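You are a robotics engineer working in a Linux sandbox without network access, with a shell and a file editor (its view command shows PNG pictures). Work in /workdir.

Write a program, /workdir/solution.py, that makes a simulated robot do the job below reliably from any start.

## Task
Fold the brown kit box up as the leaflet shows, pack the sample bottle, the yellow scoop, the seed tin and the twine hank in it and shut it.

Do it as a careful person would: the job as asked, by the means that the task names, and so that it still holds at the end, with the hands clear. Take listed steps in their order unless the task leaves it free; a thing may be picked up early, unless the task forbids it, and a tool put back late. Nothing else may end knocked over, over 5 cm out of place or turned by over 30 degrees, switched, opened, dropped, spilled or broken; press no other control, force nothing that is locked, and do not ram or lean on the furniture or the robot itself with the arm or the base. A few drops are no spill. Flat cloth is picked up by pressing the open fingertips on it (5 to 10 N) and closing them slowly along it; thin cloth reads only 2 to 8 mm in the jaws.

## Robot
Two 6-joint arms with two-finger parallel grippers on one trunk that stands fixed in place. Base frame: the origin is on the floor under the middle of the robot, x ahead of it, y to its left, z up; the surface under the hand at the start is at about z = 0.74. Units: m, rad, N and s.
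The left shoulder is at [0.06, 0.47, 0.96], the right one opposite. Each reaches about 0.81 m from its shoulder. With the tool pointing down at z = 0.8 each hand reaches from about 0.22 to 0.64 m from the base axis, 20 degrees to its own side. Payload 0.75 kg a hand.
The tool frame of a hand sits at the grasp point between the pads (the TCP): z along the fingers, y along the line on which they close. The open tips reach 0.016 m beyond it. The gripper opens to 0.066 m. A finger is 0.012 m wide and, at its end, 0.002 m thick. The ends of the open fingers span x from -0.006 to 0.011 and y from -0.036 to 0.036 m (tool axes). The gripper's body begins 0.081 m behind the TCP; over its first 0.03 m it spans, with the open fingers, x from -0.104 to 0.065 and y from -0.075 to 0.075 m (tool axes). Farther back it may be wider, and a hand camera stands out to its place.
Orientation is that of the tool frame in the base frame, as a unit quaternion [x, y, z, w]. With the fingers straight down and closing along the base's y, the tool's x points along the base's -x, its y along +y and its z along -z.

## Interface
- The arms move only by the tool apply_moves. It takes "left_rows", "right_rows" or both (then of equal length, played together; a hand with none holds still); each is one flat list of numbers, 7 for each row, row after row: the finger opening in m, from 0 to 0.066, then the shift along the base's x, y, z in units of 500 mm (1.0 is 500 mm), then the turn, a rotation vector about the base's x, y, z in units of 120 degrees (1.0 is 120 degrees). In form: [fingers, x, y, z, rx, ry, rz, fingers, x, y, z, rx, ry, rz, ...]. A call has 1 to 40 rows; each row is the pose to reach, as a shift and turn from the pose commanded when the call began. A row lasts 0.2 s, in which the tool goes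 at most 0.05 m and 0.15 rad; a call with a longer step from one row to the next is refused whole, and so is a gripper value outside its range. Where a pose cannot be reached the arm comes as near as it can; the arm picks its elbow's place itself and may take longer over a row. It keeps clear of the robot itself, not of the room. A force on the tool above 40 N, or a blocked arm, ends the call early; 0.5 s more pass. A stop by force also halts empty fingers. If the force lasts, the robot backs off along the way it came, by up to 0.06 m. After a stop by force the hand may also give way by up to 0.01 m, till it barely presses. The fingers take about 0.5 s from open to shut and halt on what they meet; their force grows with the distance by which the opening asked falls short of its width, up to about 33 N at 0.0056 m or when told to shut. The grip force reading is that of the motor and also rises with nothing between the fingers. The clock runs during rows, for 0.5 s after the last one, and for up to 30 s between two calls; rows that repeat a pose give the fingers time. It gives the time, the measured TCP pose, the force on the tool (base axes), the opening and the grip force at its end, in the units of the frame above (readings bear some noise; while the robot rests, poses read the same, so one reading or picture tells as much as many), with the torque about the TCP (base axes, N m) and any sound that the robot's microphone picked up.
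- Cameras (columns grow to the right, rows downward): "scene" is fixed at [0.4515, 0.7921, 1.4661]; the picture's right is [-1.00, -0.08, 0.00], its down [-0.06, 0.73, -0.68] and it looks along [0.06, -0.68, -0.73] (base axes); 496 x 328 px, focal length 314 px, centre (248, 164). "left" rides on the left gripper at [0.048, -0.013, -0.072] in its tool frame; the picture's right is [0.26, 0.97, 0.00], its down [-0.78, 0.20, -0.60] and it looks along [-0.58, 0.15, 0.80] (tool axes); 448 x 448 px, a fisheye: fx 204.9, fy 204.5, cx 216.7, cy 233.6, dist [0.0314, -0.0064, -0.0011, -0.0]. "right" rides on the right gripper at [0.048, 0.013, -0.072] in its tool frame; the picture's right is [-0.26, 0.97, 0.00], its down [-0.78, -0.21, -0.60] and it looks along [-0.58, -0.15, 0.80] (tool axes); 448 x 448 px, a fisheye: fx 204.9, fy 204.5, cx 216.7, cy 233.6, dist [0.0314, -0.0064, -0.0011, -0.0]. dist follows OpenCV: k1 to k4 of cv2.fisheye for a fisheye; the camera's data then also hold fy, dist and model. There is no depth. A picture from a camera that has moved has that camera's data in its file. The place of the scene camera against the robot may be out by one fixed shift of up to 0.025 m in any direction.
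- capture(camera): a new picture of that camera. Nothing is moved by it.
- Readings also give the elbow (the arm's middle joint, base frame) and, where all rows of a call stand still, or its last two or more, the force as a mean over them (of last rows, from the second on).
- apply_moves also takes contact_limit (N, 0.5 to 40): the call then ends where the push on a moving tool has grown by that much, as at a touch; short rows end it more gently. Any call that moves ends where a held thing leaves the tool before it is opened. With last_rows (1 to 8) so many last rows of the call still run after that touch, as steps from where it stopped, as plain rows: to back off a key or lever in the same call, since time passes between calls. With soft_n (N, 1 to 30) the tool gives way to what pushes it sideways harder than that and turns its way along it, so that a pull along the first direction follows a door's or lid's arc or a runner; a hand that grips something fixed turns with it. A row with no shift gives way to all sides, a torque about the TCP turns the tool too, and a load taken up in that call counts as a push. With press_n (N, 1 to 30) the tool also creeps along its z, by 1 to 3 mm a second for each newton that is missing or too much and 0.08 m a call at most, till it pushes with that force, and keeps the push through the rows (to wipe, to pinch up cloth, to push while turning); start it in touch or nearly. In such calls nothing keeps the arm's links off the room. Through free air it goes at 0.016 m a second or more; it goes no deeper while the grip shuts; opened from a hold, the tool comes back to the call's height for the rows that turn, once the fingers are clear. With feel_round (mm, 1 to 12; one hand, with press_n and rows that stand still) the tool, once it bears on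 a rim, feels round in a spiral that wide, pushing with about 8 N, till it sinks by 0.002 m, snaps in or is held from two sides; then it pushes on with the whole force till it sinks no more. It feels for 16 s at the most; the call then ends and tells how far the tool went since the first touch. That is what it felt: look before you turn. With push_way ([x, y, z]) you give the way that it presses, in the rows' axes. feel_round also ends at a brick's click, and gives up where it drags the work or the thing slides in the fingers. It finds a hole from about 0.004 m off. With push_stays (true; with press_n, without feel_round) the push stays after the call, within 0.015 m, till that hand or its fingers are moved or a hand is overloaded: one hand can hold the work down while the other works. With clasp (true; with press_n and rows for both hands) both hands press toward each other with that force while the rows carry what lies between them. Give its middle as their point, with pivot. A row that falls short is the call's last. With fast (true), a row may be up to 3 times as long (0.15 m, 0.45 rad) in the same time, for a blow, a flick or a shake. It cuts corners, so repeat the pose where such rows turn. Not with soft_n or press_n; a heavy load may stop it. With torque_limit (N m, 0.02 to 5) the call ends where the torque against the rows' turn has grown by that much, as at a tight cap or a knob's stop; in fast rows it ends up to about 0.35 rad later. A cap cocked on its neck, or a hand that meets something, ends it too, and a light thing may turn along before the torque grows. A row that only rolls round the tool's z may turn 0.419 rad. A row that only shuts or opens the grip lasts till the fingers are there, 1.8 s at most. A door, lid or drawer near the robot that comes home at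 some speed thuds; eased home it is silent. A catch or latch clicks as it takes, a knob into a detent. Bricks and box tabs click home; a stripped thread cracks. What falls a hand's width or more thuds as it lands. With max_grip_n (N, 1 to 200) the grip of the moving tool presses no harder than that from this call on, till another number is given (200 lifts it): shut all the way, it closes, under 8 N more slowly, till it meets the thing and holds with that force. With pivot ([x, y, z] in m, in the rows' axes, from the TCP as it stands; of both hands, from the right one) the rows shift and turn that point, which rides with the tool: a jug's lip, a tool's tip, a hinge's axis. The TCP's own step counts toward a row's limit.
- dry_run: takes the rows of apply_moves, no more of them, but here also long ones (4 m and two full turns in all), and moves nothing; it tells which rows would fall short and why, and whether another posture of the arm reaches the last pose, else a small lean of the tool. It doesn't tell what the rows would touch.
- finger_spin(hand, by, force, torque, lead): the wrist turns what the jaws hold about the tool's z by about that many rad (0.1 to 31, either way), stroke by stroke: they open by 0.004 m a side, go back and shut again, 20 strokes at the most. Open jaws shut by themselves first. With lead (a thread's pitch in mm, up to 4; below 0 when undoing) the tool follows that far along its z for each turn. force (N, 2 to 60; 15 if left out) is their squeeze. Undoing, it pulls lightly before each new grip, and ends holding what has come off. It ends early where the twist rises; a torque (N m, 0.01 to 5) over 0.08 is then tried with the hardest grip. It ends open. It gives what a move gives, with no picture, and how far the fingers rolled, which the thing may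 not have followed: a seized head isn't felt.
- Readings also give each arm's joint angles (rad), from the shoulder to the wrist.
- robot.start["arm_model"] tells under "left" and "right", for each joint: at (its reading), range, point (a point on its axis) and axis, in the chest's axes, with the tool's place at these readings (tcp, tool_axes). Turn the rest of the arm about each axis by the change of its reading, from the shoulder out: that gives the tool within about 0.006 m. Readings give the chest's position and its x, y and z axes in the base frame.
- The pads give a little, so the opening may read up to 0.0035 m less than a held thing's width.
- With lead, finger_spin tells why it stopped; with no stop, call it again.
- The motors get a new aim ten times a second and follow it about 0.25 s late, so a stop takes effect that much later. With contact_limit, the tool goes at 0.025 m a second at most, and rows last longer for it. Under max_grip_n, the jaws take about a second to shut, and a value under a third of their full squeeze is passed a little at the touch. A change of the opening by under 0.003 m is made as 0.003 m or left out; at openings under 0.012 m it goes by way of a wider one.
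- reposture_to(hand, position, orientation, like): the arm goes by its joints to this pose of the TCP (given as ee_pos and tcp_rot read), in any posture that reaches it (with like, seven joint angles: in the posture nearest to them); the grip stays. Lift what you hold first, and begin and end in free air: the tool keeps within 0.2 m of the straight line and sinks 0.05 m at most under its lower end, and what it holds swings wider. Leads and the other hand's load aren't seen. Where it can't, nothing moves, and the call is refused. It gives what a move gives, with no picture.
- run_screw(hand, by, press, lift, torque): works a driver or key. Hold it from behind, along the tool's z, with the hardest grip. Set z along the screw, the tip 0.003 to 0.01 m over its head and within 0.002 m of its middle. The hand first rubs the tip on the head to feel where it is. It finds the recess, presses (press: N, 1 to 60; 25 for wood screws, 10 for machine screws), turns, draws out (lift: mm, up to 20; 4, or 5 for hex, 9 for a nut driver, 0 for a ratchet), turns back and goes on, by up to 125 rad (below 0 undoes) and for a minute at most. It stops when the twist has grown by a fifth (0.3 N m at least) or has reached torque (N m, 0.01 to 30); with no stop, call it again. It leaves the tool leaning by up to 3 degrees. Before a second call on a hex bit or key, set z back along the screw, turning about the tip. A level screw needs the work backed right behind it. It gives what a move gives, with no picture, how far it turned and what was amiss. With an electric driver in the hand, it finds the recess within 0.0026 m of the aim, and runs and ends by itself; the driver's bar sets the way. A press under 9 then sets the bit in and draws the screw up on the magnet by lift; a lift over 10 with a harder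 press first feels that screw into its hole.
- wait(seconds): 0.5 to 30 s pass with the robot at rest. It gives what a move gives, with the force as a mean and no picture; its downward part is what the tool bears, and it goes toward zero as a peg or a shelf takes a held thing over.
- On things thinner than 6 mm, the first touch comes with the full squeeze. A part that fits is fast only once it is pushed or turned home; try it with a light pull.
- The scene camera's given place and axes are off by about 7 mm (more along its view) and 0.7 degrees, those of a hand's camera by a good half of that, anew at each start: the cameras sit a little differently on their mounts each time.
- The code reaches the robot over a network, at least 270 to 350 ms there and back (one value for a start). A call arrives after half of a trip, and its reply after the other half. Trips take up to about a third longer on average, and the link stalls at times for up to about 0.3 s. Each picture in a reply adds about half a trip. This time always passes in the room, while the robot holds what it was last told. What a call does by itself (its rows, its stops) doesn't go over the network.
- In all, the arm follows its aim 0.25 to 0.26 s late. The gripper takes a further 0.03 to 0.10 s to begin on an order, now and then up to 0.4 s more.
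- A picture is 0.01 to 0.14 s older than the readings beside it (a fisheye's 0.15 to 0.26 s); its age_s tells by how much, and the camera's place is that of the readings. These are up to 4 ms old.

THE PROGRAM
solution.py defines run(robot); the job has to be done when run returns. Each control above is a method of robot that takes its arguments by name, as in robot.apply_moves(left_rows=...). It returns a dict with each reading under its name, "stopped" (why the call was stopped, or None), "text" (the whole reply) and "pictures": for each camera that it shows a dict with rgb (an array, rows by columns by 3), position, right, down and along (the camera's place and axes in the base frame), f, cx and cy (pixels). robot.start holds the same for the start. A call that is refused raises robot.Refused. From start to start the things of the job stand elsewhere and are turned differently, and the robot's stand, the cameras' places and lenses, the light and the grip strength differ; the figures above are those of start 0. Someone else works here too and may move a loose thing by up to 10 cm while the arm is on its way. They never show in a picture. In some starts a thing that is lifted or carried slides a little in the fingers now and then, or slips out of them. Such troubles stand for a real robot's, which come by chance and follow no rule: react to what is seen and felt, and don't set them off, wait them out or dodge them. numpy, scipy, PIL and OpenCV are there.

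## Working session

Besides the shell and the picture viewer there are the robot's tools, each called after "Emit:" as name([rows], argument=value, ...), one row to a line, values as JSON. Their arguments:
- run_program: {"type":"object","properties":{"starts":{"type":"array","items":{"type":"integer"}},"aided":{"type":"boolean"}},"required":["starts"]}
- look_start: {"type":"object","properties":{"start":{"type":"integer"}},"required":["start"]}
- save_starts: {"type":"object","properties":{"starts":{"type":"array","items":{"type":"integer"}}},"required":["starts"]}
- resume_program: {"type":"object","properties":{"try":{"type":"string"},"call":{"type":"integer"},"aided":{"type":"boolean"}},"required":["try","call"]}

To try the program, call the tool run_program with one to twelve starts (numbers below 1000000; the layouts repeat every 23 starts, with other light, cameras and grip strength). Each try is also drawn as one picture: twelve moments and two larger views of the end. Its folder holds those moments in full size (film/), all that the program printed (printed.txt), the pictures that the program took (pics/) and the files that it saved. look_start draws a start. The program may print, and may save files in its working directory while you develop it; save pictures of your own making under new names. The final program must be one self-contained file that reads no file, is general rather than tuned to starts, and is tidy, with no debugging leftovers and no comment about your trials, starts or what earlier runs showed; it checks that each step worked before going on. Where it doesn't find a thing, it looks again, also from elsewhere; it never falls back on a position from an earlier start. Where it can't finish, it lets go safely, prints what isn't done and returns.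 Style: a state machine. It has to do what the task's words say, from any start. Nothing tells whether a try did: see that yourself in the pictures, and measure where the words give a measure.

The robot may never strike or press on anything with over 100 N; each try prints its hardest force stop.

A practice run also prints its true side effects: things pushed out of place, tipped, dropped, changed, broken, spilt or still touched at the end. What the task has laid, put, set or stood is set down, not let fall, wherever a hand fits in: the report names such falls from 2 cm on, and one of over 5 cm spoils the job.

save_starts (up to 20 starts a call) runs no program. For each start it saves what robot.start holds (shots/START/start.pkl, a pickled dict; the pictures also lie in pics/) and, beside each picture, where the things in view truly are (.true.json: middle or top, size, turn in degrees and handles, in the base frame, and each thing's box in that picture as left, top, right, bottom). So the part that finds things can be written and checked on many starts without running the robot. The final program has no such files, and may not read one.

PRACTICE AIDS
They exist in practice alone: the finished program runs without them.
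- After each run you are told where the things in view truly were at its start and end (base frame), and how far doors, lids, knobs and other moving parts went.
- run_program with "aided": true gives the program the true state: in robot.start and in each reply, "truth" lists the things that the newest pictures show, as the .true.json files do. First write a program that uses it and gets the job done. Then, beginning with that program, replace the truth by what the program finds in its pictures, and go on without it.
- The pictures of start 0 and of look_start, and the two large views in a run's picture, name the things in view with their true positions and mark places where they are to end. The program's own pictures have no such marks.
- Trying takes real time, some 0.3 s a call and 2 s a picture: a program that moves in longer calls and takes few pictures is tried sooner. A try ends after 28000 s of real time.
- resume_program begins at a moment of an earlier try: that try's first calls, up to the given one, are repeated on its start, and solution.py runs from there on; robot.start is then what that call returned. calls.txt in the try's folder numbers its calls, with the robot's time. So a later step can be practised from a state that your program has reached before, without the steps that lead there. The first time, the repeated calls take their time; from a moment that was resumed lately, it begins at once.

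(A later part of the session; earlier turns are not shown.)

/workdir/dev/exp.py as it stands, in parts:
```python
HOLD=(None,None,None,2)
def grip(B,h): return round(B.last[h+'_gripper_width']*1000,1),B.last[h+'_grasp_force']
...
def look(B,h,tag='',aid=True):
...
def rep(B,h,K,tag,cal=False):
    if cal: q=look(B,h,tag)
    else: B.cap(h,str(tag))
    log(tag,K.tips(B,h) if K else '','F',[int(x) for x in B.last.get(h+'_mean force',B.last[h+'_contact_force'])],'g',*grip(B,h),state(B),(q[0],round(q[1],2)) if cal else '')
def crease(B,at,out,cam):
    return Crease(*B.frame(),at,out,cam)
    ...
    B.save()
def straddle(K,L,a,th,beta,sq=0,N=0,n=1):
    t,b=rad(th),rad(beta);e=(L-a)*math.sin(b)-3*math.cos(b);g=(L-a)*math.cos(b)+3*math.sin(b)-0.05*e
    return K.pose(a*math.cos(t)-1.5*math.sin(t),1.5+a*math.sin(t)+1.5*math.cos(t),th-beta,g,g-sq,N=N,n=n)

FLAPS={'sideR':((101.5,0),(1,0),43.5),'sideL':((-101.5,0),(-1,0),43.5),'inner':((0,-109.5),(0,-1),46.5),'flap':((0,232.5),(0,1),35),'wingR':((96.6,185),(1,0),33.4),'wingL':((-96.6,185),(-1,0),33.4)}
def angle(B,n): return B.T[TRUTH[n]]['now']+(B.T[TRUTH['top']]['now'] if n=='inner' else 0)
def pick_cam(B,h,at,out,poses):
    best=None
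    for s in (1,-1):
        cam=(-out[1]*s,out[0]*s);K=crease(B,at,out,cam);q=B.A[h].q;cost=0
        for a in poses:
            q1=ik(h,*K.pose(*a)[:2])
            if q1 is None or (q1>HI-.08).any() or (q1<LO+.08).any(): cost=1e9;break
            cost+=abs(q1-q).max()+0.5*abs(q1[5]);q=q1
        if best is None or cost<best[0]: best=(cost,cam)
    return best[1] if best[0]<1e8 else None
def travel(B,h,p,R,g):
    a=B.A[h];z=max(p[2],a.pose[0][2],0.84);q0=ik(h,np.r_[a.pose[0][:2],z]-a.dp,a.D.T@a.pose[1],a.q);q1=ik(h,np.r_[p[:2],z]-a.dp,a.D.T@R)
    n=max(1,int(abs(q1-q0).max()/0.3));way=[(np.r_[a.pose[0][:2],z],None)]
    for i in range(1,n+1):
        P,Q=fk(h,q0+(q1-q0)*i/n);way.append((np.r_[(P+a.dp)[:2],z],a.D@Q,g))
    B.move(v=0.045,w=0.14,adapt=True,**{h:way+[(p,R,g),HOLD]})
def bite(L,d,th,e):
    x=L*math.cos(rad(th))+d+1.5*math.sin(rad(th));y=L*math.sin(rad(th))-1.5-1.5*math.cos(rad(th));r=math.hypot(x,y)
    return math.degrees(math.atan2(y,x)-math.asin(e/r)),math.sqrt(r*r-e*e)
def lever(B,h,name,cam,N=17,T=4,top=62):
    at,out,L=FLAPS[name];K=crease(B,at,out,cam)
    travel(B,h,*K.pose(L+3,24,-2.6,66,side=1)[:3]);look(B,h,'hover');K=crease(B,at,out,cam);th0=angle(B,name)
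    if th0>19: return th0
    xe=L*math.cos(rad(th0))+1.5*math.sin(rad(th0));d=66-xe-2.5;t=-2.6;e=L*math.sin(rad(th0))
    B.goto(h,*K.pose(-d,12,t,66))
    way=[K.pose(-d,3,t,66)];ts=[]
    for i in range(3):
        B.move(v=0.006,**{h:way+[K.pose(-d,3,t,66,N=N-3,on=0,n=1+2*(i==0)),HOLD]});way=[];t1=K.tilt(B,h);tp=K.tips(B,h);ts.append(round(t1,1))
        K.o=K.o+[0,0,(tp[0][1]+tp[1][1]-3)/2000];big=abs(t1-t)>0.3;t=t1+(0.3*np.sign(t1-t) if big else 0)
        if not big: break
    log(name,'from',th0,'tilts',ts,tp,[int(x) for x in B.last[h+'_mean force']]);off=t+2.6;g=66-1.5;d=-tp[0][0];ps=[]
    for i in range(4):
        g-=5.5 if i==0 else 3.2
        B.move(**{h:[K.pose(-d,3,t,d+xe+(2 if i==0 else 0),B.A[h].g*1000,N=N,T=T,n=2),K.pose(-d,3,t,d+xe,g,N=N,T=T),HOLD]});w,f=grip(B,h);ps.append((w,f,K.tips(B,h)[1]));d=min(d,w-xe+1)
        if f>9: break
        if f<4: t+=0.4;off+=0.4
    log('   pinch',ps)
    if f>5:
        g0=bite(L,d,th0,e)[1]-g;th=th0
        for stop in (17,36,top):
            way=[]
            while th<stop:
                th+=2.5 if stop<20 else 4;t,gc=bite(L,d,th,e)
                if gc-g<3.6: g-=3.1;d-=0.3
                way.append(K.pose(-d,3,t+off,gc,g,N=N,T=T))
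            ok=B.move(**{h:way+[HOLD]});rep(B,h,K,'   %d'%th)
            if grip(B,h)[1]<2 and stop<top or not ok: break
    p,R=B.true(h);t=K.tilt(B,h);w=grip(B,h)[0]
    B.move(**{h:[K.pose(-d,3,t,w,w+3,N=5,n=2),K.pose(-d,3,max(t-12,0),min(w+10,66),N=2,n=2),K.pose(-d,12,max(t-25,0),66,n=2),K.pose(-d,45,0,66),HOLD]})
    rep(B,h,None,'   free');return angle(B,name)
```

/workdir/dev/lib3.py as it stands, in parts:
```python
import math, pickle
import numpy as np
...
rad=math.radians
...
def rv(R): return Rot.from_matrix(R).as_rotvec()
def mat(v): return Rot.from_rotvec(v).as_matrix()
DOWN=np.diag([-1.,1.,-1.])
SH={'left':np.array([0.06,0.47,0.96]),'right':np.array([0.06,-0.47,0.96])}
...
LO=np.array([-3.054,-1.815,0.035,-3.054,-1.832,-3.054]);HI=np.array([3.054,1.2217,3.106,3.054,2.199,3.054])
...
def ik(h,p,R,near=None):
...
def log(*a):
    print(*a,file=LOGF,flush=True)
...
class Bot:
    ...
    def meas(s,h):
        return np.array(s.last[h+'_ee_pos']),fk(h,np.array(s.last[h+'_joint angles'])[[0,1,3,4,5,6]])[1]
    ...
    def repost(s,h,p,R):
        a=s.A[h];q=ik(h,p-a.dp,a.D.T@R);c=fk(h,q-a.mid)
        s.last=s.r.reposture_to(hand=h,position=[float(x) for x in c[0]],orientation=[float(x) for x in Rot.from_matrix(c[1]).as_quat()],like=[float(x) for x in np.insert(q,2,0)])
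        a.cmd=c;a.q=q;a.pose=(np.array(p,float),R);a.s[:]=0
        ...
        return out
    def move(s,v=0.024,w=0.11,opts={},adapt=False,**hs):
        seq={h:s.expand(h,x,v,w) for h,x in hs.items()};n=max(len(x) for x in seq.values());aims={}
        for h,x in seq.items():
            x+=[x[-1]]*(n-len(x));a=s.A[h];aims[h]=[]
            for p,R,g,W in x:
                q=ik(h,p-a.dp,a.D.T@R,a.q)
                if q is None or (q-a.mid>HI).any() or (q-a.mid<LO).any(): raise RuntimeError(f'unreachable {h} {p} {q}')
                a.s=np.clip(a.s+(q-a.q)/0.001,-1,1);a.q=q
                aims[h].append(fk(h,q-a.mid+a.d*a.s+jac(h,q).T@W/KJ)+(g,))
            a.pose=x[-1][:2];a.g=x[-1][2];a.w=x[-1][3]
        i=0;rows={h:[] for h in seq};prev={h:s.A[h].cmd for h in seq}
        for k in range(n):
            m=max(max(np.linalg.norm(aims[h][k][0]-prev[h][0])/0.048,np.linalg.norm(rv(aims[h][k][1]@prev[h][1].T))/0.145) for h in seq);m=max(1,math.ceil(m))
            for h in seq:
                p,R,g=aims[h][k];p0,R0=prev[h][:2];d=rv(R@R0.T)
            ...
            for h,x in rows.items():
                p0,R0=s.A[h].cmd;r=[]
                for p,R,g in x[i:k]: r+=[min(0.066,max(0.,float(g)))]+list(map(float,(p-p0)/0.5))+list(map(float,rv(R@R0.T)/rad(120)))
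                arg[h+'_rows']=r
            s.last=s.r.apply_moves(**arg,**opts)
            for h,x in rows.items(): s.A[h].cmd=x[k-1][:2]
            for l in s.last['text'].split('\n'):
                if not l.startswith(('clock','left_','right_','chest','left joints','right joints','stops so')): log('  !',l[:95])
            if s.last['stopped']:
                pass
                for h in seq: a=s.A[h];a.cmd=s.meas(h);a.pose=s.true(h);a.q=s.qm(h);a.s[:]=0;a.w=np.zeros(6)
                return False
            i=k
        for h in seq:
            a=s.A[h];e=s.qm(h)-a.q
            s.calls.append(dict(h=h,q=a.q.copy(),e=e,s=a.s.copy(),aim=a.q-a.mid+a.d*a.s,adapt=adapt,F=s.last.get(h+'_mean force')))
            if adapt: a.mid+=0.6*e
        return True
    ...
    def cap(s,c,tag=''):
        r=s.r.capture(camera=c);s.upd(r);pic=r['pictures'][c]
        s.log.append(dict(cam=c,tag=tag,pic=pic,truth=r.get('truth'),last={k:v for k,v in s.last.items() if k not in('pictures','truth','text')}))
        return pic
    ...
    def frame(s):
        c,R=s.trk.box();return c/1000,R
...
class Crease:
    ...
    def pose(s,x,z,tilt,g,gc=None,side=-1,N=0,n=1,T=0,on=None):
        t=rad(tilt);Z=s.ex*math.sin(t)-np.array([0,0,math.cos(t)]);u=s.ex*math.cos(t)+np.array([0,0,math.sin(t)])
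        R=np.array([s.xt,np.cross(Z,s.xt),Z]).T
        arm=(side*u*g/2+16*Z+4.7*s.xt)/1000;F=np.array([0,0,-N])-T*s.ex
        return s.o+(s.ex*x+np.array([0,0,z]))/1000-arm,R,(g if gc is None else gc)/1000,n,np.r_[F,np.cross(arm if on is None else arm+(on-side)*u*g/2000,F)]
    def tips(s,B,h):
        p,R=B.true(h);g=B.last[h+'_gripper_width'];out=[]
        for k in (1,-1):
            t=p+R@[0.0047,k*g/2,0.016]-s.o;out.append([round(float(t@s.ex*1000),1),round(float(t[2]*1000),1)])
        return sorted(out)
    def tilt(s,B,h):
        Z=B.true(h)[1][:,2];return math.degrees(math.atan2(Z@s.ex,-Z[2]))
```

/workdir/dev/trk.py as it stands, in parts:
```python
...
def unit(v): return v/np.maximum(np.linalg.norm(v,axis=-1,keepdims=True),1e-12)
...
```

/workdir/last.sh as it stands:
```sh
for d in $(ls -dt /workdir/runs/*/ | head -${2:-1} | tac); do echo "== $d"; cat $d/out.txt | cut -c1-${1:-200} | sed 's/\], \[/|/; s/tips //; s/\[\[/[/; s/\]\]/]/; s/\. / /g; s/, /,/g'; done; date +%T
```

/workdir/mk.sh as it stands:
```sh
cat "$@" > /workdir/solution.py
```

Emit:
run_program(starts=[0,8], aided=true)

```text
start 0: the program ran to its end; ended at 4 s after 3 calls; force stops 0; side effects: none; picture: runs/025_start0/film.png
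truly, at the start (base frame, m): brown kit box middle [0.47, 0.252, 0.741], turned -11.0 degrees; sample bottle middle [0.573, -0.021, 0.759], turned -90.0 degrees; brown kit box inside top [0.47, 0.254, 0.743], turned -11.0 degrees; yellow scoop middle [0.574, -0.127, 0.759], turned -90.0 degrees; seed tin middle [0.488, -0.013, 0.759], turned -90.0 degrees; twine hank middle [0.489, -0.123, 0.759], turned -90.0 degrees; brown kit box left front ear middle [0.332, 0.187, 0.741], turned to -0.0 degrees (shut 90.0, open 0.0); brown kit box left side middle [0.349, 0.276, 0.741], turned to 0.0 degrees (shut 90.0, open 0.0); brown kit box wall top middle [0.448, 0.141, 0.741], turned to -0.0 degrees (shut 90.0, open 0.0); brown kit box inner wall middle [0.444, 0.117, 0.741], turned to -0.0 degrees (shut 90.0, open 0.0); brown kit box front wall middle [0.453, 0.166, 0.741], turned to -0.0 degrees (shut 90.0, open 0.0); goods board middle [0.528, -0.068, 0.748], turned -90.0 degrees; brown kit box left back ear middle [0.366, 0.362, 0.741], turned to 0.0 degrees (shut 90.0, open 0.0); brown kit box back wall middle [0.487, 0.339, 0.741], turned to -0.0 degrees (shut 90.0, open 0.0); brown kit box right front ear middle [0.574, 0.14, 0.741], turned to -0.0 degrees (shut 90.0, open 0.0); brown kit box right side middle [0.591, 0.229, 0.741], turned to 0.0 degrees (shut 90.0, open 0.0)
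truly, at the end (base frame, m): brown kit box middle [0.47, 0.252, 0.741], turned -11.0 degrees; sample bottle middle [0.573, -0.021, 0.759], turned -90.0 degrees; brown kit box inside top [0.47, 0.254, 0.743], turned -11.0 degrees; yellow scoop middle [0.574, -0.127, 0.759], turned -90.0 degrees; seed tin middle [0.488, -0.013, 0.759], turned -90.0 degrees; twine hank middle [0.489, -0.123, 0.759], turned -90.0 degrees; brown kit box left side middle [0.349, 0.276, 0.741], turned to 0.0 degrees (shut 90.0, open 0.0); brown kit box left front ear middle [0.332, 0.187, 0.741], turned to -0.0 degrees (shut 90.0, open 0.0); brown kit box front wall middle [0.453, 0.166, 0.741], turned to -0.0 degrees (shut 90.0, open 0.0); brown kit box left back ear middle [0.366, 0.362, 0.741], turned to 0.0 degrees (shut 90.0, open 0.0); brown kit box wall top middle [0.448, 0.141, 0.741], turned to -0.0 degrees (shut 90.0, open 0.0); brown kit box back wall middle [0.487, 0.339, 0.741], turned to -0.0 degrees (shut 90.0, open 0.0); brown kit box inner wall middle [0.444, 0.117, 0.741], turned to -0.0 degrees (shut 90.0, open 0.0); brown kit box right side middle [0.591, 0.229, 0.741], turned to 0.0 degrees (shut 90.0, open 0.0); brown kit box left lid wing middle [0.392, 0.445, 0.741], turned to 0.0 degrees (shut 90.0, open 0.0); brown kit box lid middle [0.502, 0.421, 0.741], turned to -0.0 degrees (shut 90.0, open 0.0)
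truly, parts that move: brown kit box left front ear turns from 90 (shut) to 0 (open) degrees: -0 at the start, -0 to -0 on the way, -0 at the end; brown kit box left side turns from 90 (shut) to 0 (open) degrees: 0 at the start, 0 to 0 on the way, 0 at the end; brown kit box wall top turns from 90 (shut) to 0 (open) degrees: -0 at the start, -0 to -0 on the way, -0 at the end; brown kit box inner wall turns from 90 (shut) to 0 (open) degrees: -0 at the start, -0 to -0 on the way, -0 at the end; brown kit box front wall turns from 90 (shut) to 0 (open) degrees: -0 at the start, -0 to -0 on the way, -0 at the end; brown kit box left back ear turns from 90 (shut) to 0 (open) degrees: 0 at the start, 0 to 0 on the way, 0 at the end; brown kit box back wall turns from 90 (shut) to 0 (open) degrees: -0 at the start, -0 to -0 on the way, -0 at the end; brown kit box right front ear turns from 90 (shut) to 0 (open) degrees: -0 at the start, -0 to -0 on the way, -0 at the end

start 8: the program ran to its end; ended at 127 s after 72 calls; force stops 4, the hardest at 46 N; side effects: none; picture: runs/025_start8/film.png
truly, at the start (base frame, m): brown kit box middle [0.485, 0.174, 0.741], turned -22.0 degrees; sample bottle middle [0.558, -0.217, 0.759], turned -115.0 degrees; brown kit box inside top [0.485, 0.176, 0.743], turned -22.0 degrees; yellow scoop middle [0.514, -0.314, 0.759], turned -115.0 degrees; seed tin middle [0.484, -0.174, 0.759], turned -115.0 degrees; twine hank middle [0.438, -0.274, 0.759], turned -115.0 degrees; brown kit box left front ear middle [0.337, 0.136, 0.741], turned to -0.0 degrees (shut 90.0, open 0.0); brown kit box inner wall middle [0.434, 0.046, 0.741], turned to -0.0 degrees (shut 90.0, open 0.0); brown kit box wall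 top middle [0.443, 0.069, 0.741], turned to -0.0 degrees (shut 90.0, open 0.0); brown kit box front wall middle [0.452, 0.092, 0.741], turned to -0.0 degrees (shut 90.0, open 0.0); brown kit box left side middle [0.37, 0.22, 0.741], turned to 0.0 degrees (shut 90.0, open 0.0); brown kit box right front ear middle [0.566, 0.045, 0.741], turned to -0.0 degrees (shut 90.0, open 0.0); goods board middle [0.498, -0.241, 0.748], turned -115.0 degrees; brown kit box left back ear middle [0.403, 0.301, 0.741], turned to 0.0 degrees (shut 90.0, open 0.0); brown kit box back wall middle [0.517, 0.256, 0.741], turned to -0.0 degrees (shut 90.0, open 0.0); brown kit box right side middle [0.599, 0.129, 0.741], turned to 0.0 degrees (shut 90.0, open 0.0)
truly, at the end (base frame, m): brown kit box middle [0.497, 0.183, 0.742], turned -22.0 degrees; sample bottle middle [0.558, -0.217, 0.759], turned -115.0 degrees; brown kit box inside top [0.498, 0.185, 0.743], turned -22.0 degrees; yellow scoop middle [0.514, -0.314, 0.759], turned -115.0 degrees; seed tin middle [0.484, -0.174, 0.759], turned -115.0 degrees; twine hank middle [0.438, -0.274, 0.759], turned -115.0 degrees; brown kit box lid flap middle [0.59, 0.412, 0.75], turned to 30.7 degrees (shut 90.0, open 0.0); brown kit box lid middle [0.562, 0.342, 0.742], turned to -0.0 degrees (shut 90.0, open 0.0); brown kit box right lid wing middle [0.667, 0.302, 0.742], turned to 0.1 degrees (shut 90.0, open 0.0); brown kit box left lid wing middle [0.458, 0.387, 0.742], turned to 0.1 degrees (shut 90.0, open 0.0); brown kit box back wall middle [0.53, 0.265, 0.742], turned to 0.0 degrees (shut 90.0, open 0.0); brown kit box right back ear middle [0.644, 0.218, 0.742], turned to 0.2 degrees (shut 90.0, open 0.0); brown kit box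 left back ear middle [0.417, 0.31, 0.749], turned to 0.0 degrees (shut 90.0, open 0.0); brown kit box right side middle [0.612, 0.137, 0.742], turned to 0.1 degrees (shut 90.0, open 0.0); goods board middle [0.498, -0.241, 0.748], turned -115.0 degrees; brown kit box left side middle [0.384, 0.229, 0.749], turned to 19.9 degrees (shut 90.0, open 0.0)
truly, parts that move: brown kit box left front ear turns from 90 (shut) to 0 (open) degrees: -0 at the start, -0 to 0.1 on the way, 0 at the end; brown kit box inner wall turns from 90 (shut) to 0 (open) degrees: -0 at the start, -1.2 to 14.8 on the way, 0.5 at the end; brown kit box wall top turns from 90 (shut) to 0 (open) degrees: -0 at the start, -0 to 50 on the way, 24.1 at the end; brown kit box front wall turns from 90 (shut) to 0 (open) degrees: -0 at the start, -2.4 to 0.1 on the way, -0 at the end; brown kit box left side turns from 90 (shut) to 0 (open) degrees: 0 at the start, 0 to 39.1 on the way, 19.9 at the end; brown kit box right front ear turns from 90 (shut) to 0 (open) degrees: -0 at the start, -0 to 0.2 on the way, 0.2 at the end; brown kit box left back ear turns from 90 (shut) to 0 (open) degrees: 0 at the start, 0 to 0 on the way, 0 at the end; brown kit box back wall turns from 90 (shut) to 0 (open) degrees: -0 at the start, -0.1 to -0 on the way, 0 at the end
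```

```bash
cd /workdir && bash last.sh 150 2
```

```text
== /workdir/runs/025_start0/
mount left [-0.9  0.6 -3.6] 1.34 0.23
top  F [2,0,4] g 66.0 0.0 box 470,252,0 -11 t0  (217,0.88)
py",line 408,in job
    if lever(B,h,name,cam)>19: break
       ~~~~~^^^^^^^^^^^^^^
  File "solution.py",line 373,in lever
    travel(B,h,*K.pose(L+3,24,-2.6,66,side=1)[:3]);look(B,h,'hover');K=crease(B,at,out,cam);th0=angle(B,name)
    ~~~~~~^^^^^^^^^^^^^^^^^^^^^^^^^^^^^^^^^^^^^^^^
  File "solution.py",line 364,in travel
    n=max(1,int(abs(q1-q0).max()/0.3));way=[(np.r_[a.pose[0][:2],z],None)]
                    ~~^~~
TypeError: unsupported operand type(s) for -: 'NoneType' and 'float'

== /workdir/runs/025_start8/
mount left [ 0.1  6.2 -1.9] 1.39 0.23
top  F [13,-10,0] g 65.9 0.1 box 485,174,0 -22 t0  (201,0.87)
sideR unreachable
sideL from 0.0 tilts [-2.3] [-19.9,1.9|46.0,-0.8] [4,-4,30]
   pinch [(62.6,12.4,[43.9,0.4])]
   17 [-18.8,1.4|41.9,11.9] F [-17,12,32] g 61.6 9.6 box 484,174,0 -22 t0 siL=18.2 
   37 [-19.0,0.6|35.0,24.4] F [-18,11,30] g 59.0 10.2 box 484,174,0 -22 t0 siL=39.1 
   65 [-15.6,-0.9|17.1,31.7] F [-20,12,30] g 46.1 0.1 box 486,173,0 -22 t0 siL=19.9 
   free  F [11,-8,-5] g 65.9 0.0 box 491,170,1 -22 t0  
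inner from -0.0 tilts [-2.5] [-17.5,-0.1|48.3,-2.9] [2,-4,26]
  ! stopped in row 4 (left hand): the force on the tool passed its limit at 40 N (the readings are 
  ! stopped in row 4 (left hand): the force on the tool passed its limit at 40 N (the readings are 
   pinch [(65.9,0.0,[47.7,3.1]),(58.3,9.2,[41.6,1.0])]
   17 [-14.3,3.3|35.8,13.2] F [11,-16,15] g 51.1 0.1 box 494,176,1 -22 t0  
   free  F [0,0,-7] g 65.5 0.0 box 495,178,1 -22 t0  
inner from 1.6 tilts [-2.6] [-17.4,0.5|47.7,-2.5] [0,1,28]
   pinch [(62.6,13.1,[46.3,0.2])]
   19 [-17.3,3.1|43.3,13.9] F [14,-21,20] g 61.6 9.0 box 495,176,1 -22 t0 top=10.3 inn=9.6 
   39 [-17.4,2.5|34.8,27.0] F [13,-16,20] g 57.6 6.2 box 495,177,1 -22 t0 top=25.2 inn=14.8 
  ! stopped in row 8 (left hand): the held thing left the tool; the commanded pose is now the measu
   63 [-14.8,0.9|20.5,35.9] F [-2,1,3] g 49.7 30.9 box 495,179,2 -22 t0 fro=-2.4 top=45.8 inn=14.6 
   free  F [-18,20,2] g 63.7 0.0 box 496,181,1 -22 t0 top=20.2 inn=-1.2 
inner from 19.0 tilts [-2.6] [-19.4,1.0|44.3,-1.9] [13,-15,25]
   pinch [(60.5,6.2,[41.6,0.4]),(60.5,16.6,[41.6,0.3])]
   19 [-18.9,2.8|41.6,0.3] F [-9,3,27] g 60.5 15.8 box 496,181,1 -22 t0  
   39 [-18.6,2.9|32.6,13.1] F [10,-17,17] g 52.2 8.1 box 497,185,1 -22 t0 top=33.1 inn=5.6 
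   63 [-20.2,2.1|22.3,24.9] F [7,-10,19] g 48.2 6.0 box 498,185,1 -22 t0 top=50.0 inn=11.6 
   free  F [0,0,-4] g 65.9 0.1 box 498,186,1 -22 t0 top=24.1 
flap from 0.0 tilts [-2.4] [-27.9,-0.4|37.5,-3.1] [18,-2,26]
  ! stopped in row 3 (left hand): the force on the tool passed its limit at 40 N (the readings are 
   pinch [(60.5,5.7,[35.3,1.2]),(59.0,9.7,[34.2,0.7])]
   17 [-26.0,3.8|31.5,11.8] F [17,2,24] g 58.0 17.4 box 498,184,1 -22 t0 fla=18.7 
   37 [-27.7,4.5|24.3,22.8] F [11,3,25] g 55.1 8.3 box 498,184,1 -22 t0 fla=39.3 
   65 [-24.7,4.3|10.9,31.1] F [-12,10,33] g 44.6 9.3 box 497,183,1 -22 t0 fla=63.0 
  ! stopped in row 2 (left hand): the force on the tool passed its limit at 46 N (the readings are 
   free  F [-2,-1,5] g 53.6 0.2 box 497,183,1 -22 t0 fla=30.7 
02:35:15
```

```bash
cd /workdir
python3 - <<'EOF'
s=open('dev/lib3.py').read()
s=s.replace("""            if s.last['stopped']:
                pass
""","""            if s.last['stopped'] and 'held thing' in s.last['text'] and go_on:
                j=int(re.search(r'stopped in row (\\d+)',s.last['text']).group(1));i=min(i+j,n-1)
                for h in seq: s.A[h].cmd=s.meas(h)
                while max(max(np.linalg.norm(rows[h][i][0]-s.A[h].cmd[0])/0.048,np.linalg.norm(rv(rows[h][i][1]@s.A[h].cmd[1].T))/0.145) for h in seq)>1:
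                    for h in seq: (p,R,g),(p0,R0)=rows[h][i],s.A[h].cmd;rows[h].insert(i,((p+p0)/2,mat(rv(R@R0.T)/2)@R0,g))
                    n+=1
                continue
            if s.last['stopped']:
""").replace("adapt=False,**hs","adapt=False,go_on=True,**hs").replace("import math, pickle","import math, pickle, re").replace("l[:95]","l[11:70]")
open('dev/lib3.py','w').write(s)
s=open('dev/exp.py').read()
s=s.replace("N=17,T=4,top=62","N=14,T=3.5,top=56").replace("if gc-g<3.6:","if gc-g<(3.6 if th<8 else 4.4):").replace("for stop in (17,36,top):","for stop in (20,top):").replace("N=N-3,on=0","N=N-2,on=0")
s=s.replace("z=max(p[2],a.pose[0][2],0.84);q0=ik(h,np.r_[a.pose[0][:2],z]-a.dp,a.D.T@a.pose[1],a.q);q1=ik(h,np.r_[p[:2],z]-a.dp,a.D.T@R)","z=max(p[2],a.pose[0][2],0.825);q0=ik(h,np.r_[a.pose[0][:2],z]-a.dp,a.D.T@a.pose[1],a.q);q1=ik(h,np.r_[p[:2],z]-a.dp,a.D.T@R)")
s=s.replace("""    B.move(**{h:[K.pose(-d,3,t,w,w+3,N=5,n=2),K.pose(-d,3,max(t-12,0),min(w+10,66),N=2,n=2),K.pose(-d,12,max(t-25,0),66,n=2),K.pose(-d,45,0,66),HOLD]})""",
"""    B.move(**{h:[K.pose(-d,3,t,w,w+3,N=3,n=2),K.pose(-d,5,t,min(w+8,66),n=2),K.pose(-d,20,max(t-10,0),66,n=2),K.pose(-d,45,0,66),HOLD]})""")
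s+='''
def W(B,p): c,Rb=B.frame();return c+Rb@np.array(p,float)/1000
def drag(B,h,at,to):
    c,Rb=B.frame();d=np.r_[np.array(to)-c[:2],0]
    if np.linalg.norm(d)<0.012: return
    cam=pick_cam(B,h,at,(1,0),[(0,3,0,40)]);K=crease(B,at,(1,0),cam)
    travel(B,h,*K.pose(0,15,0,40,side=0)[:3]);a=[K.pose(0,3,0,40,side=0),K.pose(0,3,0,40,side=0,N=7,n=2)];K.o=K.o+d
    B.move(v=0.016,**{h:a+[K.pose(0,3,0,40,side=0,N=7),HOLD,K.pose(0,3,0,40,side=0,n=2),K.pose(0,60,0,66,side=0),HOLD]});rep(B,h,None,'drag',1)
def twist(B,h,name,cam,tilt=54,N=2):
    at,out,L=FLAPS[name];K=crease(B,at,out,cam);th=angle(B,name);t0=max(th-50,-27);be=th-t0;xe=L*math.cos(rad(th))+1
    a=L-27
    while 1.5+a*math.sin(rad(th))+1.5+((L-a)*math.cos(rad(be))+2)*math.sin(rad(t0))<2.5: a+=0.5
    travel(B,h,*K.pose(xe+5,L*math.sin(rad(th))+8,t0,40,side=1)[:3]);look(B,h,'above');K=crease(B,at,out,cam);a2=max(a,L-23)
    way=[K.pose(xe+3,4,t0,40,side=1),straddle(K,L,a,th,be,-12,side=1),straddle(K,L,a,th,be,n=2)]+[straddle(K,L,a+1,th+k,be) for k in (10,20,30)]
    B.move(v=0.009,**{h:way+[HOLD]});rep(B,h,K,'   in')
    way=[straddle(K,L,a2,t+b,b,sq,N=N) for t,b,sq in ((t0+35,58,1),(t0+39,66,2),(t0+43,74,3),(t0+49,82,4),(36,88,6),(tilt,90,8))]
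    B.move(w=0.09,**{h:way+[HOLD]});rep(B,h,K,'   twist')
    B.move(w=0.12,**{h:[straddle(K,L,a2,t+90,90,8,N=1) for t in (40,25,10)]+[K.pose(0,a2+2,0,20,side=0,n=2),K.pose(0,70,0,40,side=0),HOLD]});rep(B,h,None,'   free',1)
def two(B,I,O,sign,N=0,gc=None,n=1):
    """Tips at I and O (box mm)."""
    I,O=W(B,I),W(B,O);g=np.linalg.norm(O-I);y=(O-I)/g;Z=unit(-UP+y*y[2]);y=y*sign;R=np.array([np.cross(y,Z),y,Z]).T
    p=(I+O)/2-R@[0.0047,0,0.016];F=np.array([0,0,-N])
    return p,R,g if gc is None else gc/1000,n,np.r_[F,np.cross(I-p,F)]
def ear(B,h,sx,sy,N=10):
    P=np.array([24,29.]);loc=lambda q,z:(sx*(101.5-q[0]),sy*(63.3-q[1]),z)
    path=[(-21,-14),(-9,-20),(6,-22),(20,-14),(28,-2),(31,12),(29.5,22.5)];best=None
    for sign in (1,-1):
        qs=[ik(h,*two(B,loc(P,3),loc(q,6),sign)[:2]) for q in path]
        if any(q is None for q in qs): continue
        cost=max(abs(q[5]) for q in qs)+10*max(abs(a-b).max()>2 for a,b in zip(qs,qs[1:]))
        if best is None or cost<best[0]: best=(cost,sign)
    sign=best[1];pose=lambda q,z,up=0,**k:two(B,loc(P,3+up),loc(q,z+up),sign,**k)
    travel(B,h,*pose(path[0],7,52)[:3]);rep(B,h,None,'ear',1)
    zs=[3+np.linalg.norm(P-q)*0.07 for q in path]
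    B.move(v=0.012,**{h:[pose(path[0],7,52),pose(path[0],7),pose(path[0],7,N=N,n=2)]+[pose(q,z,N=N,n=2) for q,z in zip(path[1:5],zs[1:])]+[HOLD]});rep(B,h,None,'   90')
    B.move(**{h:[pose(q,z,N=N,n=2) for q,z in zip(path[5:],zs[5:])]+[pose(path[-1],zs[-1],N=N,gc=2,n=2),HOLD]});rep(B,h,None,'   in')
    B.move(**{h:[pose(path[5],zs[5],N=N,n=2),pose(path[4],zs[4],N=N,n=2),pose(path[3],zs[3],N=4,n=2),pose(path[3],zs[3],3,n=2),pose(path[3],zs[3],60),HOLD]});rep(B,h,None,'   free',1)
def raise_flap(B,h,name,**k):
    at,out,L=FLAPS[name];cam=pick_cam(B,h,at,out,[(-20,30,0,66),(-20,3,45,60),(15,10,-27,20),(-15,15,54,5)])
    for i in range(4):
        if lever(B,h,name,cam)>19: break
    twist(B,h,name,cam,**k)
def wake(B,h='left'):
    B.cap('scene');B.repost('right',np.array([0.35,-0.3,0.95]),DOWN);B.repost(h,np.array([0.42,0.25,0.93]),DOWN);rep(B,h,None,'top',1)
'''
s=s.replace("def straddle(K,L,a,th,beta,sq=0,N=0,n=1):","def straddle(K,L,a,th,beta,sq=0,N=0,n=1,side=-1):")
s=s.replace("    return K.pose(a*math.cos(t)-1.5*math.sin(t),1.5+a*math.sin(t)+1.5*math.cos(t),th-beta,g,g-sq,N=N,n=n)","""    x,z=a*math.cos(t)-1.5*math.sin(t),1.5+a*math.sin(t)+1.5*math.cos(t)
    if side>0: return K.pose(x+g*math.cos(t-b),z+g*math.sin(t-b),th-beta,g-sq,side=1,n=n)
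    return K.pose(x,z,th-beta,g,g-sq,N=N,n=n)""")
open('dev/exp.py','w').write(s)
EOF
cat > dev/e9.py <<'EOF'
def job(B):
    h='left';wake(B)
    drag(B,h,(0,0),(0.385,0.29));raise_flap(B,h,'sideR')
    drag(B,h,(0,0),(0.445,0.29));raise_flap(B,h,'sideL')
    ear(B,h,-1,-1);ear(B,h,1,-1)
EOF
bash mk.sh dev/lib3.py dev/trk.py dev/exp.py dev/e9.py
```

```text
(no output)
```

Emit:
run_program(starts=[0], aided=true)

```text
start 0: the program ran to its end; ended at 14 s after 7 calls; force stops 0; side effects: none; picture: runs/026_start0/film.png
truly, at the start (base frame, m): brown kit box middle [0.47, 0.252, 0.741], turned -11.0 degrees; sample bottle middle [0.573, -0.021, 0.759], turned -90.0 degrees; brown kit box inside top [0.47, 0.254, 0.743], turned -11.0 degrees; yellow scoop middle [0.574, -0.127, 0.759], turned -90.0 degrees; seed tin middle [0.488, -0.013, 0.759], turned -90.0 degrees; twine hank middle [0.489, -0.123, 0.759], turned -90.0 degrees; brown kit box left front ear middle [0.332, 0.187, 0.741], turned to -0.0 degrees (shut 90.0, open 0.0); brown kit box left side middle [0.349, 0.276, 0.741], turned to 0.0 degrees (shut 90.0, open 0.0); brown kit box wall top middle [0.448, 0.141, 0.741], turned to -0.0 degrees (shut 90.0, open 0.0); brown kit box inner wall middle [0.444, 0.117, 0.741], turned to -0.0 degrees (shut 90.0, open 0.0); brown kit box front wall middle [0.453, 0.166, 0.741], turned to -0.0 degrees (shut 90.0, open 0.0); goods board middle [0.528, -0.068, 0.748], turned -90.0 degrees; brown kit box left back ear middle [0.366, 0.362, 0.741], turned to 0.0 degrees (shut 90.0, open 0.0); brown kit box back wall middle [0.487, 0.339, 0.741], turned to -0.0 degrees (shut 90.0, open 0.0); brown kit box right front ear middle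 [0.574, 0.14, 0.741], turned to -0.0 degrees (shut 90.0, open 0.0); brown kit box right side middle [0.591, 0.229, 0.741], turned to 0.0 degrees (shut 90.0, open 0.0)
truly, at the end (base frame, m): brown kit box middle [0.4, 0.28, 0.742], turned -15.0 degrees; sample bottle middle [0.573, -0.021, 0.759], turned -90.0 degrees; brown kit box inside top [0.401, 0.282, 0.743], turned -15.0 degrees; yellow scoop middle [0.574, -0.127, 0.759], turned -90.0 degrees; seed tin middle [0.488, -0.013, 0.759], turned -90.0 degrees; twine hank middle [0.489, -0.123, 0.759], turned -90.0 degrees; brown kit box back wall middle [0.422, 0.366, 0.742], turned to -0.0 degrees (shut 90.0, open 0.0); brown kit box front wall middle [0.378, 0.195, 0.742], turned to 0.0 degrees (shut 90.0, open 0.0); brown kit box left side middle [0.281, 0.311, 0.742], turned to 0.0 degrees (shut 90.0, open 0.0); brown kit box wall top middle [0.372, 0.171, 0.742], turned to 0.0 degrees (shut 90.0, open 0.0); brown kit box left back ear middle [0.303, 0.396, 0.742], turned to 0.0 degrees (shut 90.0, open 0.0); brown kit box right side middle [0.519, 0.249, 0.742], turned to 0.0 degrees (shut 90.0, open 0.0); brown kit box left front ear middle [0.258, 0.224, 0.742], turned to 0.0 degrees (shut 90.0, open 0.0); brown kit box inner wall middle [0.365, 0.147, 0.742], turned to 0.0 degrees (shut 90.0, open 0.0); brown kit box right back ear middle [0.541, 0.334, 0.742], turned to 0.0 degrees (shut 90.0, open 0.0); brown kit box lid middle [0.443, 0.446, 0.742], turned to 0.0 degrees (shut 90.0, open 0.0)
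truly, parts that move: brown kit box left front ear turns from 90 (shut) to 0 (open) degrees: -0 at the start, -0 to -0 on the way, 0 at the end; brown kit box left side turns from 90 (shut) to 0 (open) degrees: 0 at the start, 0 to 0 on the way, 0 at the end; brown kit box wall top turns from 90 (shut) to 0 (open) degrees: -0 at the start, -0 to -0 on the way, 0 at the end; brown kit box inner wall turns from 90 (shut) to 0 (open) degrees: -0 at the start, -0 to -0 on the way, 0 at the end; brown kit box front wall turns from 90 (shut) to 0 (open) degrees: -0 at the start, -0 to -0 on the way, 0 at the end; brown kit box left back ear turns from 90 (shut) to 0 (open) degrees: 0 at the start, 0 to 0 on the way, 0 at the end; brown kit box back wall turns from 90 (shut) to 0 (open) degrees: -0 at the start, -0 to -0 on the way, -0 at the end; brown kit box right front ear turns from 90 (shut) to 0 (open) degrees: -0 at the start, -0 to -0 on the way, -0 at the end
```

```bash
cd /workdir && bash last.sh 150 1
```

```text
== /workdir/runs/026_start0/
mount left [-0.8  0.5 -3.5] 1.33 0.24
top  F [2,-1,4] g 66.0 0.0 box 470,252,0 -11 t0  (226,0.91)
drag  F [-2,1,-8] g 66.0 0.2 box 400,280,1 -15 t0  (156,0.96)
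er
    at,out,L=FLAPS[name];K=crease(B,at,out,cam)
                           ~~~~~~^^^^^^^^^^^^^^
  File "solution.py",line 345,in crease
    return Crease(*B.frame(),at,out,cam)
  File "solution.py",line 175,in __init__
    s.o=c+Rb@np.array([at[0],at[1],0])/1000;s.ex=Rb@np.array([out[0],out[1],0.]);s.xt=Rb@np.array([cam[0],cam[1],0.])
                                                                                                   ~~~^^^
TypeError: 'NoneType' object is not subscriptable

02:49:22
```

```bash
cd /workdir && python3 - <<'EOF'
s=open('dev/exp.py').read()
a=s.index('def drag');b=s.index('def twist')
s=s[:a]+'''def drag(B,h,at,to):
  for i in range(2):
    c,Rb=B.frame();d=np.r_[np.array(to)-c[:2],0]
    if np.linalg.norm(d)<0.014: return
    cam=pick_cam(B,h,at,(1,0),[(0,3,0,40)]);K=crease(B,at,(1,0),cam)
    travel(B,h,*K.pose(0,15,0,40,side=0)[:3]);a=[K.pose(0,3,0,40,side=0),K.pose(0,3,0,40,side=0,N=6,n=2)];K.o=K.o+d+unit(d)*0.008
    B.move(v=0.016,**{h:a+[K.pose(0,3,0,40,side=0,N=6),HOLD]});log('   lag',K.tips(B,h));K.o=K.o-unit(d)*0.008
    B.move(**{h:[K.pose(0,3,0,40,side=0,n=2),K.pose(0,60,0,66,side=0),HOLD]});rep(B,h,None,'drag',1)
'''+s[b:]
s=s.replace("(15,10,-27,20)","(15,10,-20,20)").replace("t0=max(th-50,-27)","t0=max(th-48,-25)")
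open('dev/exp.py','w').write(s)
EOF
sed -i 's/(0.385,0.29)/(0.38,0.33)/; s/(0.445,0.29)/(0.45,0.30)/' dev/e9.py
bash mk.sh dev/lib3.py dev/trk.py dev/exp.py dev/e9.py
```

```text
(no output)
```

Emit:
run_program(starts=[0], aided=true)

```text
start 0: the program ran to its end; ended at 178 s after 101 calls; force stops 2, the hardest at 59 N; side effects: none; picture: runs/027_start0/film.png
truly, at the start (base frame, m): brown kit box middle [0.47, 0.252, 0.741], turned -11.0 degrees; sample bottle middle [0.573, -0.021, 0.759], turned -90.0 degrees; brown kit box inside top [0.47, 0.254, 0.743], turned -11.0 degrees; yellow scoop middle [0.574, -0.127, 0.759], turned -90.0 degrees; seed tin middle [0.488, -0.013, 0.759], turned -90.0 degrees; twine hank middle [0.489, -0.123, 0.759], turned -90.0 degrees; brown kit box left front ear middle [0.332, 0.187, 0.741], turned to -0.0 degrees (shut 90.0, open 0.0); brown kit box left side middle [0.349, 0.276, 0.741], turned to 0.0 degrees (shut 90.0, open 0.0); brown kit box wall top middle [0.448, 0.141, 0.741], turned to -0.0 degrees (shut 90.0, open 0.0); brown kit box inner wall middle [0.444, 0.117, 0.741], turned to -0.0 degrees (shut 90.0, open 0.0); brown kit box front wall middle [0.453, 0.166, 0.741], turned to -0.0 degrees (shut 90.0, open 0.0); goods board middle [0.528, -0.068, 0.748], turned -90.0 degrees; brown kit box left back ear middle [0.366, 0.362, 0.741], turned to 0.0 degrees (shut 90.0, open 0.0); brown kit box back wall middle [0.487, 0.339, 0.741], turned to -0.0 degrees (shut 90.0, open 0.0); brown kit box right front ear middle [0.574, 0.14, 0.741], turned to -0.0 degrees (shut 90.0, open 0.0); brown kit box right side middle [0.591, 0.229, 0.741], turned to 0.0 degrees (shut 90.0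, open 0.0)
truly, at the end (base frame, m): brown kit box middle [0.467, 0.337, 0.742], turned -11.0 degrees; sample bottle middle [0.573, -0.021, 0.759], turned -90.0 degrees; brown kit box inside top [0.468, 0.339, 0.743], turned -11.0 degrees; yellow scoop middle [0.574, -0.127, 0.759], turned -90.0 degrees; seed tin middle [0.488, -0.013, 0.759], turned -90.0 degrees; twine hank middle [0.489, -0.123, 0.759], turned -90.0 degrees; brown kit box left front ear middle [0.329, 0.272, 0.742], turned to 0.2 degrees (shut 90.0, open 0.0); brown kit box left side middle [0.346, 0.361, 0.742], turned to 0.0 degrees (shut 90.0, open 0.0); brown kit box left back ear middle [0.363, 0.447, 0.742], turned to 0.0 degrees (shut 90.0, open 0.0); brown kit box front wall middle [0.451, 0.251, 0.742], turned to 0.0 degrees (shut 90.0, open 0.0); brown kit box wall top middle [0.446, 0.226, 0.742], turned to -0.0 degrees (shut 90.0, open 0.0); brown kit box inner wall middle [0.441, 0.202, 0.742], turned to 0.0 degrees (shut 90.0, open 0.0); brown kit box left lid wing middle [0.389, 0.529, 0.742], turned to 0.1 degrees (shut 90.0, open 0.0); brown kit box back wall middle [0.484, 0.424, 0.742], turned to -0.0 degrees (shut 90.0, open 0.0); brown kit box lid middle [0.499, 0.506, 0.741], turned to 0.0 degrees (shut 90.0, open 0.0); brown kit box right front ear middle [0.571, 0.226, 0.744], turned to -0.0 degrees (shut 90.0, open 0.0)
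truly, parts that move: brown kit box left front ear turns from 90 (shut) to 0 (open) degrees: -0 at the start, -0 to 0.2 on the way, 0.2 at the end; brown kit box left side turns from 90 (shut) to 0 (open) degrees: 0 at the start, 0 to 0 on the way, 0 at the end; brown kit box wall top turns from 90 (shut) to 0 (open) degrees: -0 at the start, -0 to -0 on the way, -0 at the end; brown kit box inner wall turns from 90 (shut) to 0 (open) degrees: -0 at the start, -0 to -0 on the way, 0 at the end; brown kit box front wall turns from 90 (shut) to 0 (open) degrees: -0 at the start, -0 to -0 on the way, 0 at the end; brown kit box left back ear turns from 90 (shut) to 0 (open) degrees: 0 at the start, 0 to 0 on the way, 0 at the end; brown kit box back wall turns from 90 (shut) to 0 (open) degrees: -0 at the start, -0 to -0 on the way, -0 at the end; brown kit box right front ear turns from 90 (shut) to 0 (open) degrees: -0 at the start, -0 to -0 on the way, -0 at the end
```

```bash
cd /workdir && bash last.sh 150 1
```

```text
== /workdir/runs/027_start0/
mount left [-0.8  0.5 -3.5] 1.33 0.24
top  F [2,-1,4] g 66.0 0.0 box 470,252,0 -11 t0  (226,0.91)
   lag [-17.3,4.2|22.3,4.4]
drag  F [-2,1,-8] g 65.8 0.1 box 399,311,1 -16 t0  (154,0.97)
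   lag [-19.7,2.0|20.1,1.8]
drag  F [-2,1,-8] g 65.8 0.0 box 386,325,0 -17 t0  (156,0.92)
sideR from 0.1 tilts [-2.3] [-18.8,2.2|46.8,-0.5] [-8,5,21]
   pinch [(59.8,0.9,[43.2,0.2]),(59.4,12.9,[41.9,0.3])]
   20 [-16.2,4.1|34.2,14.9] F [12,-5,16] g 51.6 0.0 box 380,327,0 -17 t0  
   free  F [-3,0,-6] g 66.0 0.0 box 378,328,1 -17 t0  
sideR from 0.0 tilts [-2.7] [-20.9,2.2|43.8,-0.9] [2,0,27]
   pinch [(59.6,2.2,[42.6,0.4]),(56.4,3.6,[41.4,0.5]),(55.6,9.5,[41.1,0.5])]
   20 [-13.3,4.0|37.8,15.5] F [13,-7,17] g 52.4 9.0 box 375,329,0 -17 t0 siR=19.2 
  ! ut of reach,approached as far as the arm can: row 6 (row 6
   56 [-13.9,5.0|26.0,27.2] F [-3,-8,12] g 45.6 0.0 box 374,331,0 -17 t0 siR=9.5 
   free  F [-15,6,0] g 65.6 0.1 box 374,335,1 -17 t0  
sideR from 9.5 tilts [-3.2,-4.0,-5.1] [-22.9,4.9|41.5,-0.8] [-15,6,23]
   pinch [(59.6,2.5,[40.2,-1.0]),(55.6,0.1,[40.2,-1.5]),(52.4,0.0,[40.1,-1.4]),(49.8,1.1,[39.8,-1.5])]
   free  F [-2,1,-7] g 66.0 0.1 box 371,337,1 -17 t0 siR=9.3 
sideR from 9.3 tilts [-2.6] [-19.7,1.9|45.4,-1.1] [3,0,20]
   pinch [(60.4,3.8,[42.9,0.3]),(56.8,4.6,[39.1,0.2]),(54.4,5.7,[38.7,-0.2]),(52.0,8.0,[39.0,-0.1])]
   21 [-20.8,3.2|25.5,7.3] F [14,-5,8] g 46.4 1.9 box 355,341,0 -17 t0 siR=18.5 
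   free  F [-2,0,-7] g 65.8 0.0 box 355,341,1 -17 t0 siR=10.7 
   in [-2.6,35.4|10.5,36.6] F [12,-4,-5] g 13.2 0.1 box 343,344,1 -17 t0 siR=10.8 
  ! ut of reach,approached as far as the arm can: row 15 (row 
   twist [-194.0,-5.7|-194.0,-5.7] F [2,-3,6] g 0.0 25.3 box 324,348,43 -25 t47  
   free  F [-1,0,-7] g 39.6 0.0 box 338,347,1 -17 t0 siR=10.7 (93,0.96)
   lag [-33.5,2.8|5.8,-0.1]
drag  F [-1,1,-7] g 65.8 0.1 box 366,336,1 -17 t0 siR=8.0 (93,0.97)
   lag [-22.6,1.2|16.8,0.2]
drag  F [-2,1,-7] g 66.0 0.0 box 431,309,1 -13 t0  (86,0.91)
sideL from 0.0 tilts [6.5,2.3,3.6] [-11.6,0.3|54.2,3.9] [10,-2,1]
   pinch [(58.0,0.0,[45.0,2.6]),(54.2,0.0,[40.6,2.4]),(54.0,0.1,[39.1,2.1]),(48.4,0.1,[33.7,1.7])]
   free  F [-1,1,-8] g 66.0 0.1 box 467,337,1 -11 t0  
  ! ut of reach,approached as far as the arm can: row 6 (row 6
  ! row 4 (left hand): the force on the tool passed its limit a
  ! row 3 (left hand): the force on the tool passed its limit a
459,in job
    drag(B,h,(0,0),(0.45,0.30));raise_flap(B,h,'sideL')
                                ~~~~~~~~~~^^^^^^^^^^^^^
  File "solution.py",line 452,in raise_flap
    if lever(B,h,name,cam)>19: break
       ~~~~~^^^^^^^^^^^^^^
  File "solution.py",line 390,in lever
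    log(name,'from',th0,'tilts',ts,tp,[int(x) for x in B.last[h+'_mean force']);off=t+2.6;g=66-1.5;d=-tp[0][0];ps=[]
                                                       ~~~~~~^^^^^^^^^^^^^^^^^
KeyError: 'left_mean force'

03:02:44
```

```bash
cd /workdir
python3 - <<'EOF'
s=open('dev/lib3.py').read()
s=s.replace("if q is None or (q-a.mid>HI).any() or (q-a.mid<LO).any():","if q is None or (q-a.mid>HI).any() or (q-a.mid<LO).any() or abs(q[4])<0.2:")
open('dev/lib3.py','w').write(s)
s=open('dev/exp.py').read()
s=s.replace("(q1<LO+.08).any(): cost=1e9","(q1<LO+.08).any() or q1[4]<0.3: cost=1e9")
a=s.index('def lever');b=s.index('def W(')
s=s[:a]+'''def force(B,h): return [int(x) for x in B.last.get(h+'_mean force',B.last[h+'_contact_force'])]
def lever(B,h,name,cam,N=14,top=54):
    at,out,L=FLAPS[name];K=crease(B,at,out,cam)
    travel(B,h,*K.pose(L+3,20,-2,66,side=1)[:3]);look(B,h,'hover');K=crease(B,at,out,cam);th0=angle(B,name)
    if th0>19: return th0
    xe=L*math.cos(rad(th0))+1.5*math.sin(rad(th0));d=66-xe-2.5;t=-2.0;e=max(0,L*math.sin(rad(th0))-0.7)
    B.move(v=0.008,**{h:[K.pose(-d,10,t,66),K.pose(-d,3,t,66),K.pose(-d,3,t,66,N=N,T=1,n=3),HOLD]});t0=K.tilt(B,h)
    look(B,h,'down');K=crease(B,at,out,cam);tp=K.tips(B,h);t1=K.tilt(B,h);K.o=K.o+[0,0,(tp[0][1]-3)/1000]
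    r=K.o[:2]-SH[h][:2];psi=math.degrees(math.acos(unit(r)@K.ex[:2]));d=-tp[0][0];g=66-max(0,tp[1][0]-xe-2.5);ps=[]
    for i in range(4):
        g-=5.3 if i==0 else 3.1
        B.move(**{h:[K.pose(-d,3,t,B.A[h].g*1000,N=N,T=2,n=2),K.pose(-d,3,t,d+xe,g,N=N,T=2),HOLD]});w,f=grip(B,h);ps.append((w,f,round(K.tilt(B,h),1)));d=min(d,w-xe+1)
        if f>6: break
        t+=0.5
    out=[];off=t+2.6-0.6;th=th0
    if f>4:
        for stop in (th0+15,top):
            way=[]
            while th<stop:
                th+=2.5 if stop<top else 4;t,gc=bite(L,d,th,e)
                if gc-g<(3.4 if th<th0+4 else 4.4): g-=3.1;d-=0.3
                way.append(K.pose(-d,3,t+off,gc,g,N=N,T=min(7,2+(th-th0))))
            ok=B.move(**{h:way+[HOLD]});B.cap(h);out.append((round(angle(B,name)),grip(B,h)[1],force(B,h)))
            if grip(B,h)[1]<2 or not ok: break
    t=K.tilt(B,h);w=grip(B,h)[0]
    B.move(**{h:[K.pose(-d,3,t,w,w+3,N=3,n=2),K.pose(-d,5,t,min(w+8,66),n=2),K.pose(-d,20,max(t-10,0),66,n=2),K.pose(-d,45,0,66),HOLD]});look(B,h,'free')
    log(f'{name} psi{psi:.0f} r{np.linalg.norm(r):.2f} from {th0:.1f} t {t0:.1f}/{t1:.1f}',tp,ps,out,'->',round(angle(B,name),1));return angle(B,name)
'''+s[b:]
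open('dev/exp.py','w').write(s)
EOF
cat > dev/e9.py <<'EOF'
def job(B):
    h='left';wake(B)
    for name in ('sideR','sideL','wingR','wingL','flap','inner'):
        at,out,L=FLAPS[name];cam=pick_cam(B,h,at,out,[(-20,30,0,66),(-20,3,15,60),(-20,3,28,60),(-20,3,42,60)]);e=W(B,(at[0]+out[0]*L,at[1]+out[1]*L,0))
        if not cam or e[0]<0.29 or np.linalg.norm(e[:2]-SH[h][:2])>0.56: continue
        try:
          for i in range(3):
            if lever(B,h,name,cam)>19: break
        except RuntimeError as x: log(name,str(x)[:60]);B.repost(h,np.array([0.42,0.25,0.93]),DOWN)
EOF
bash mk.sh dev/lib3.py dev/trk.py dev/exp.py dev/e9.py
```

```text
(no output)
```

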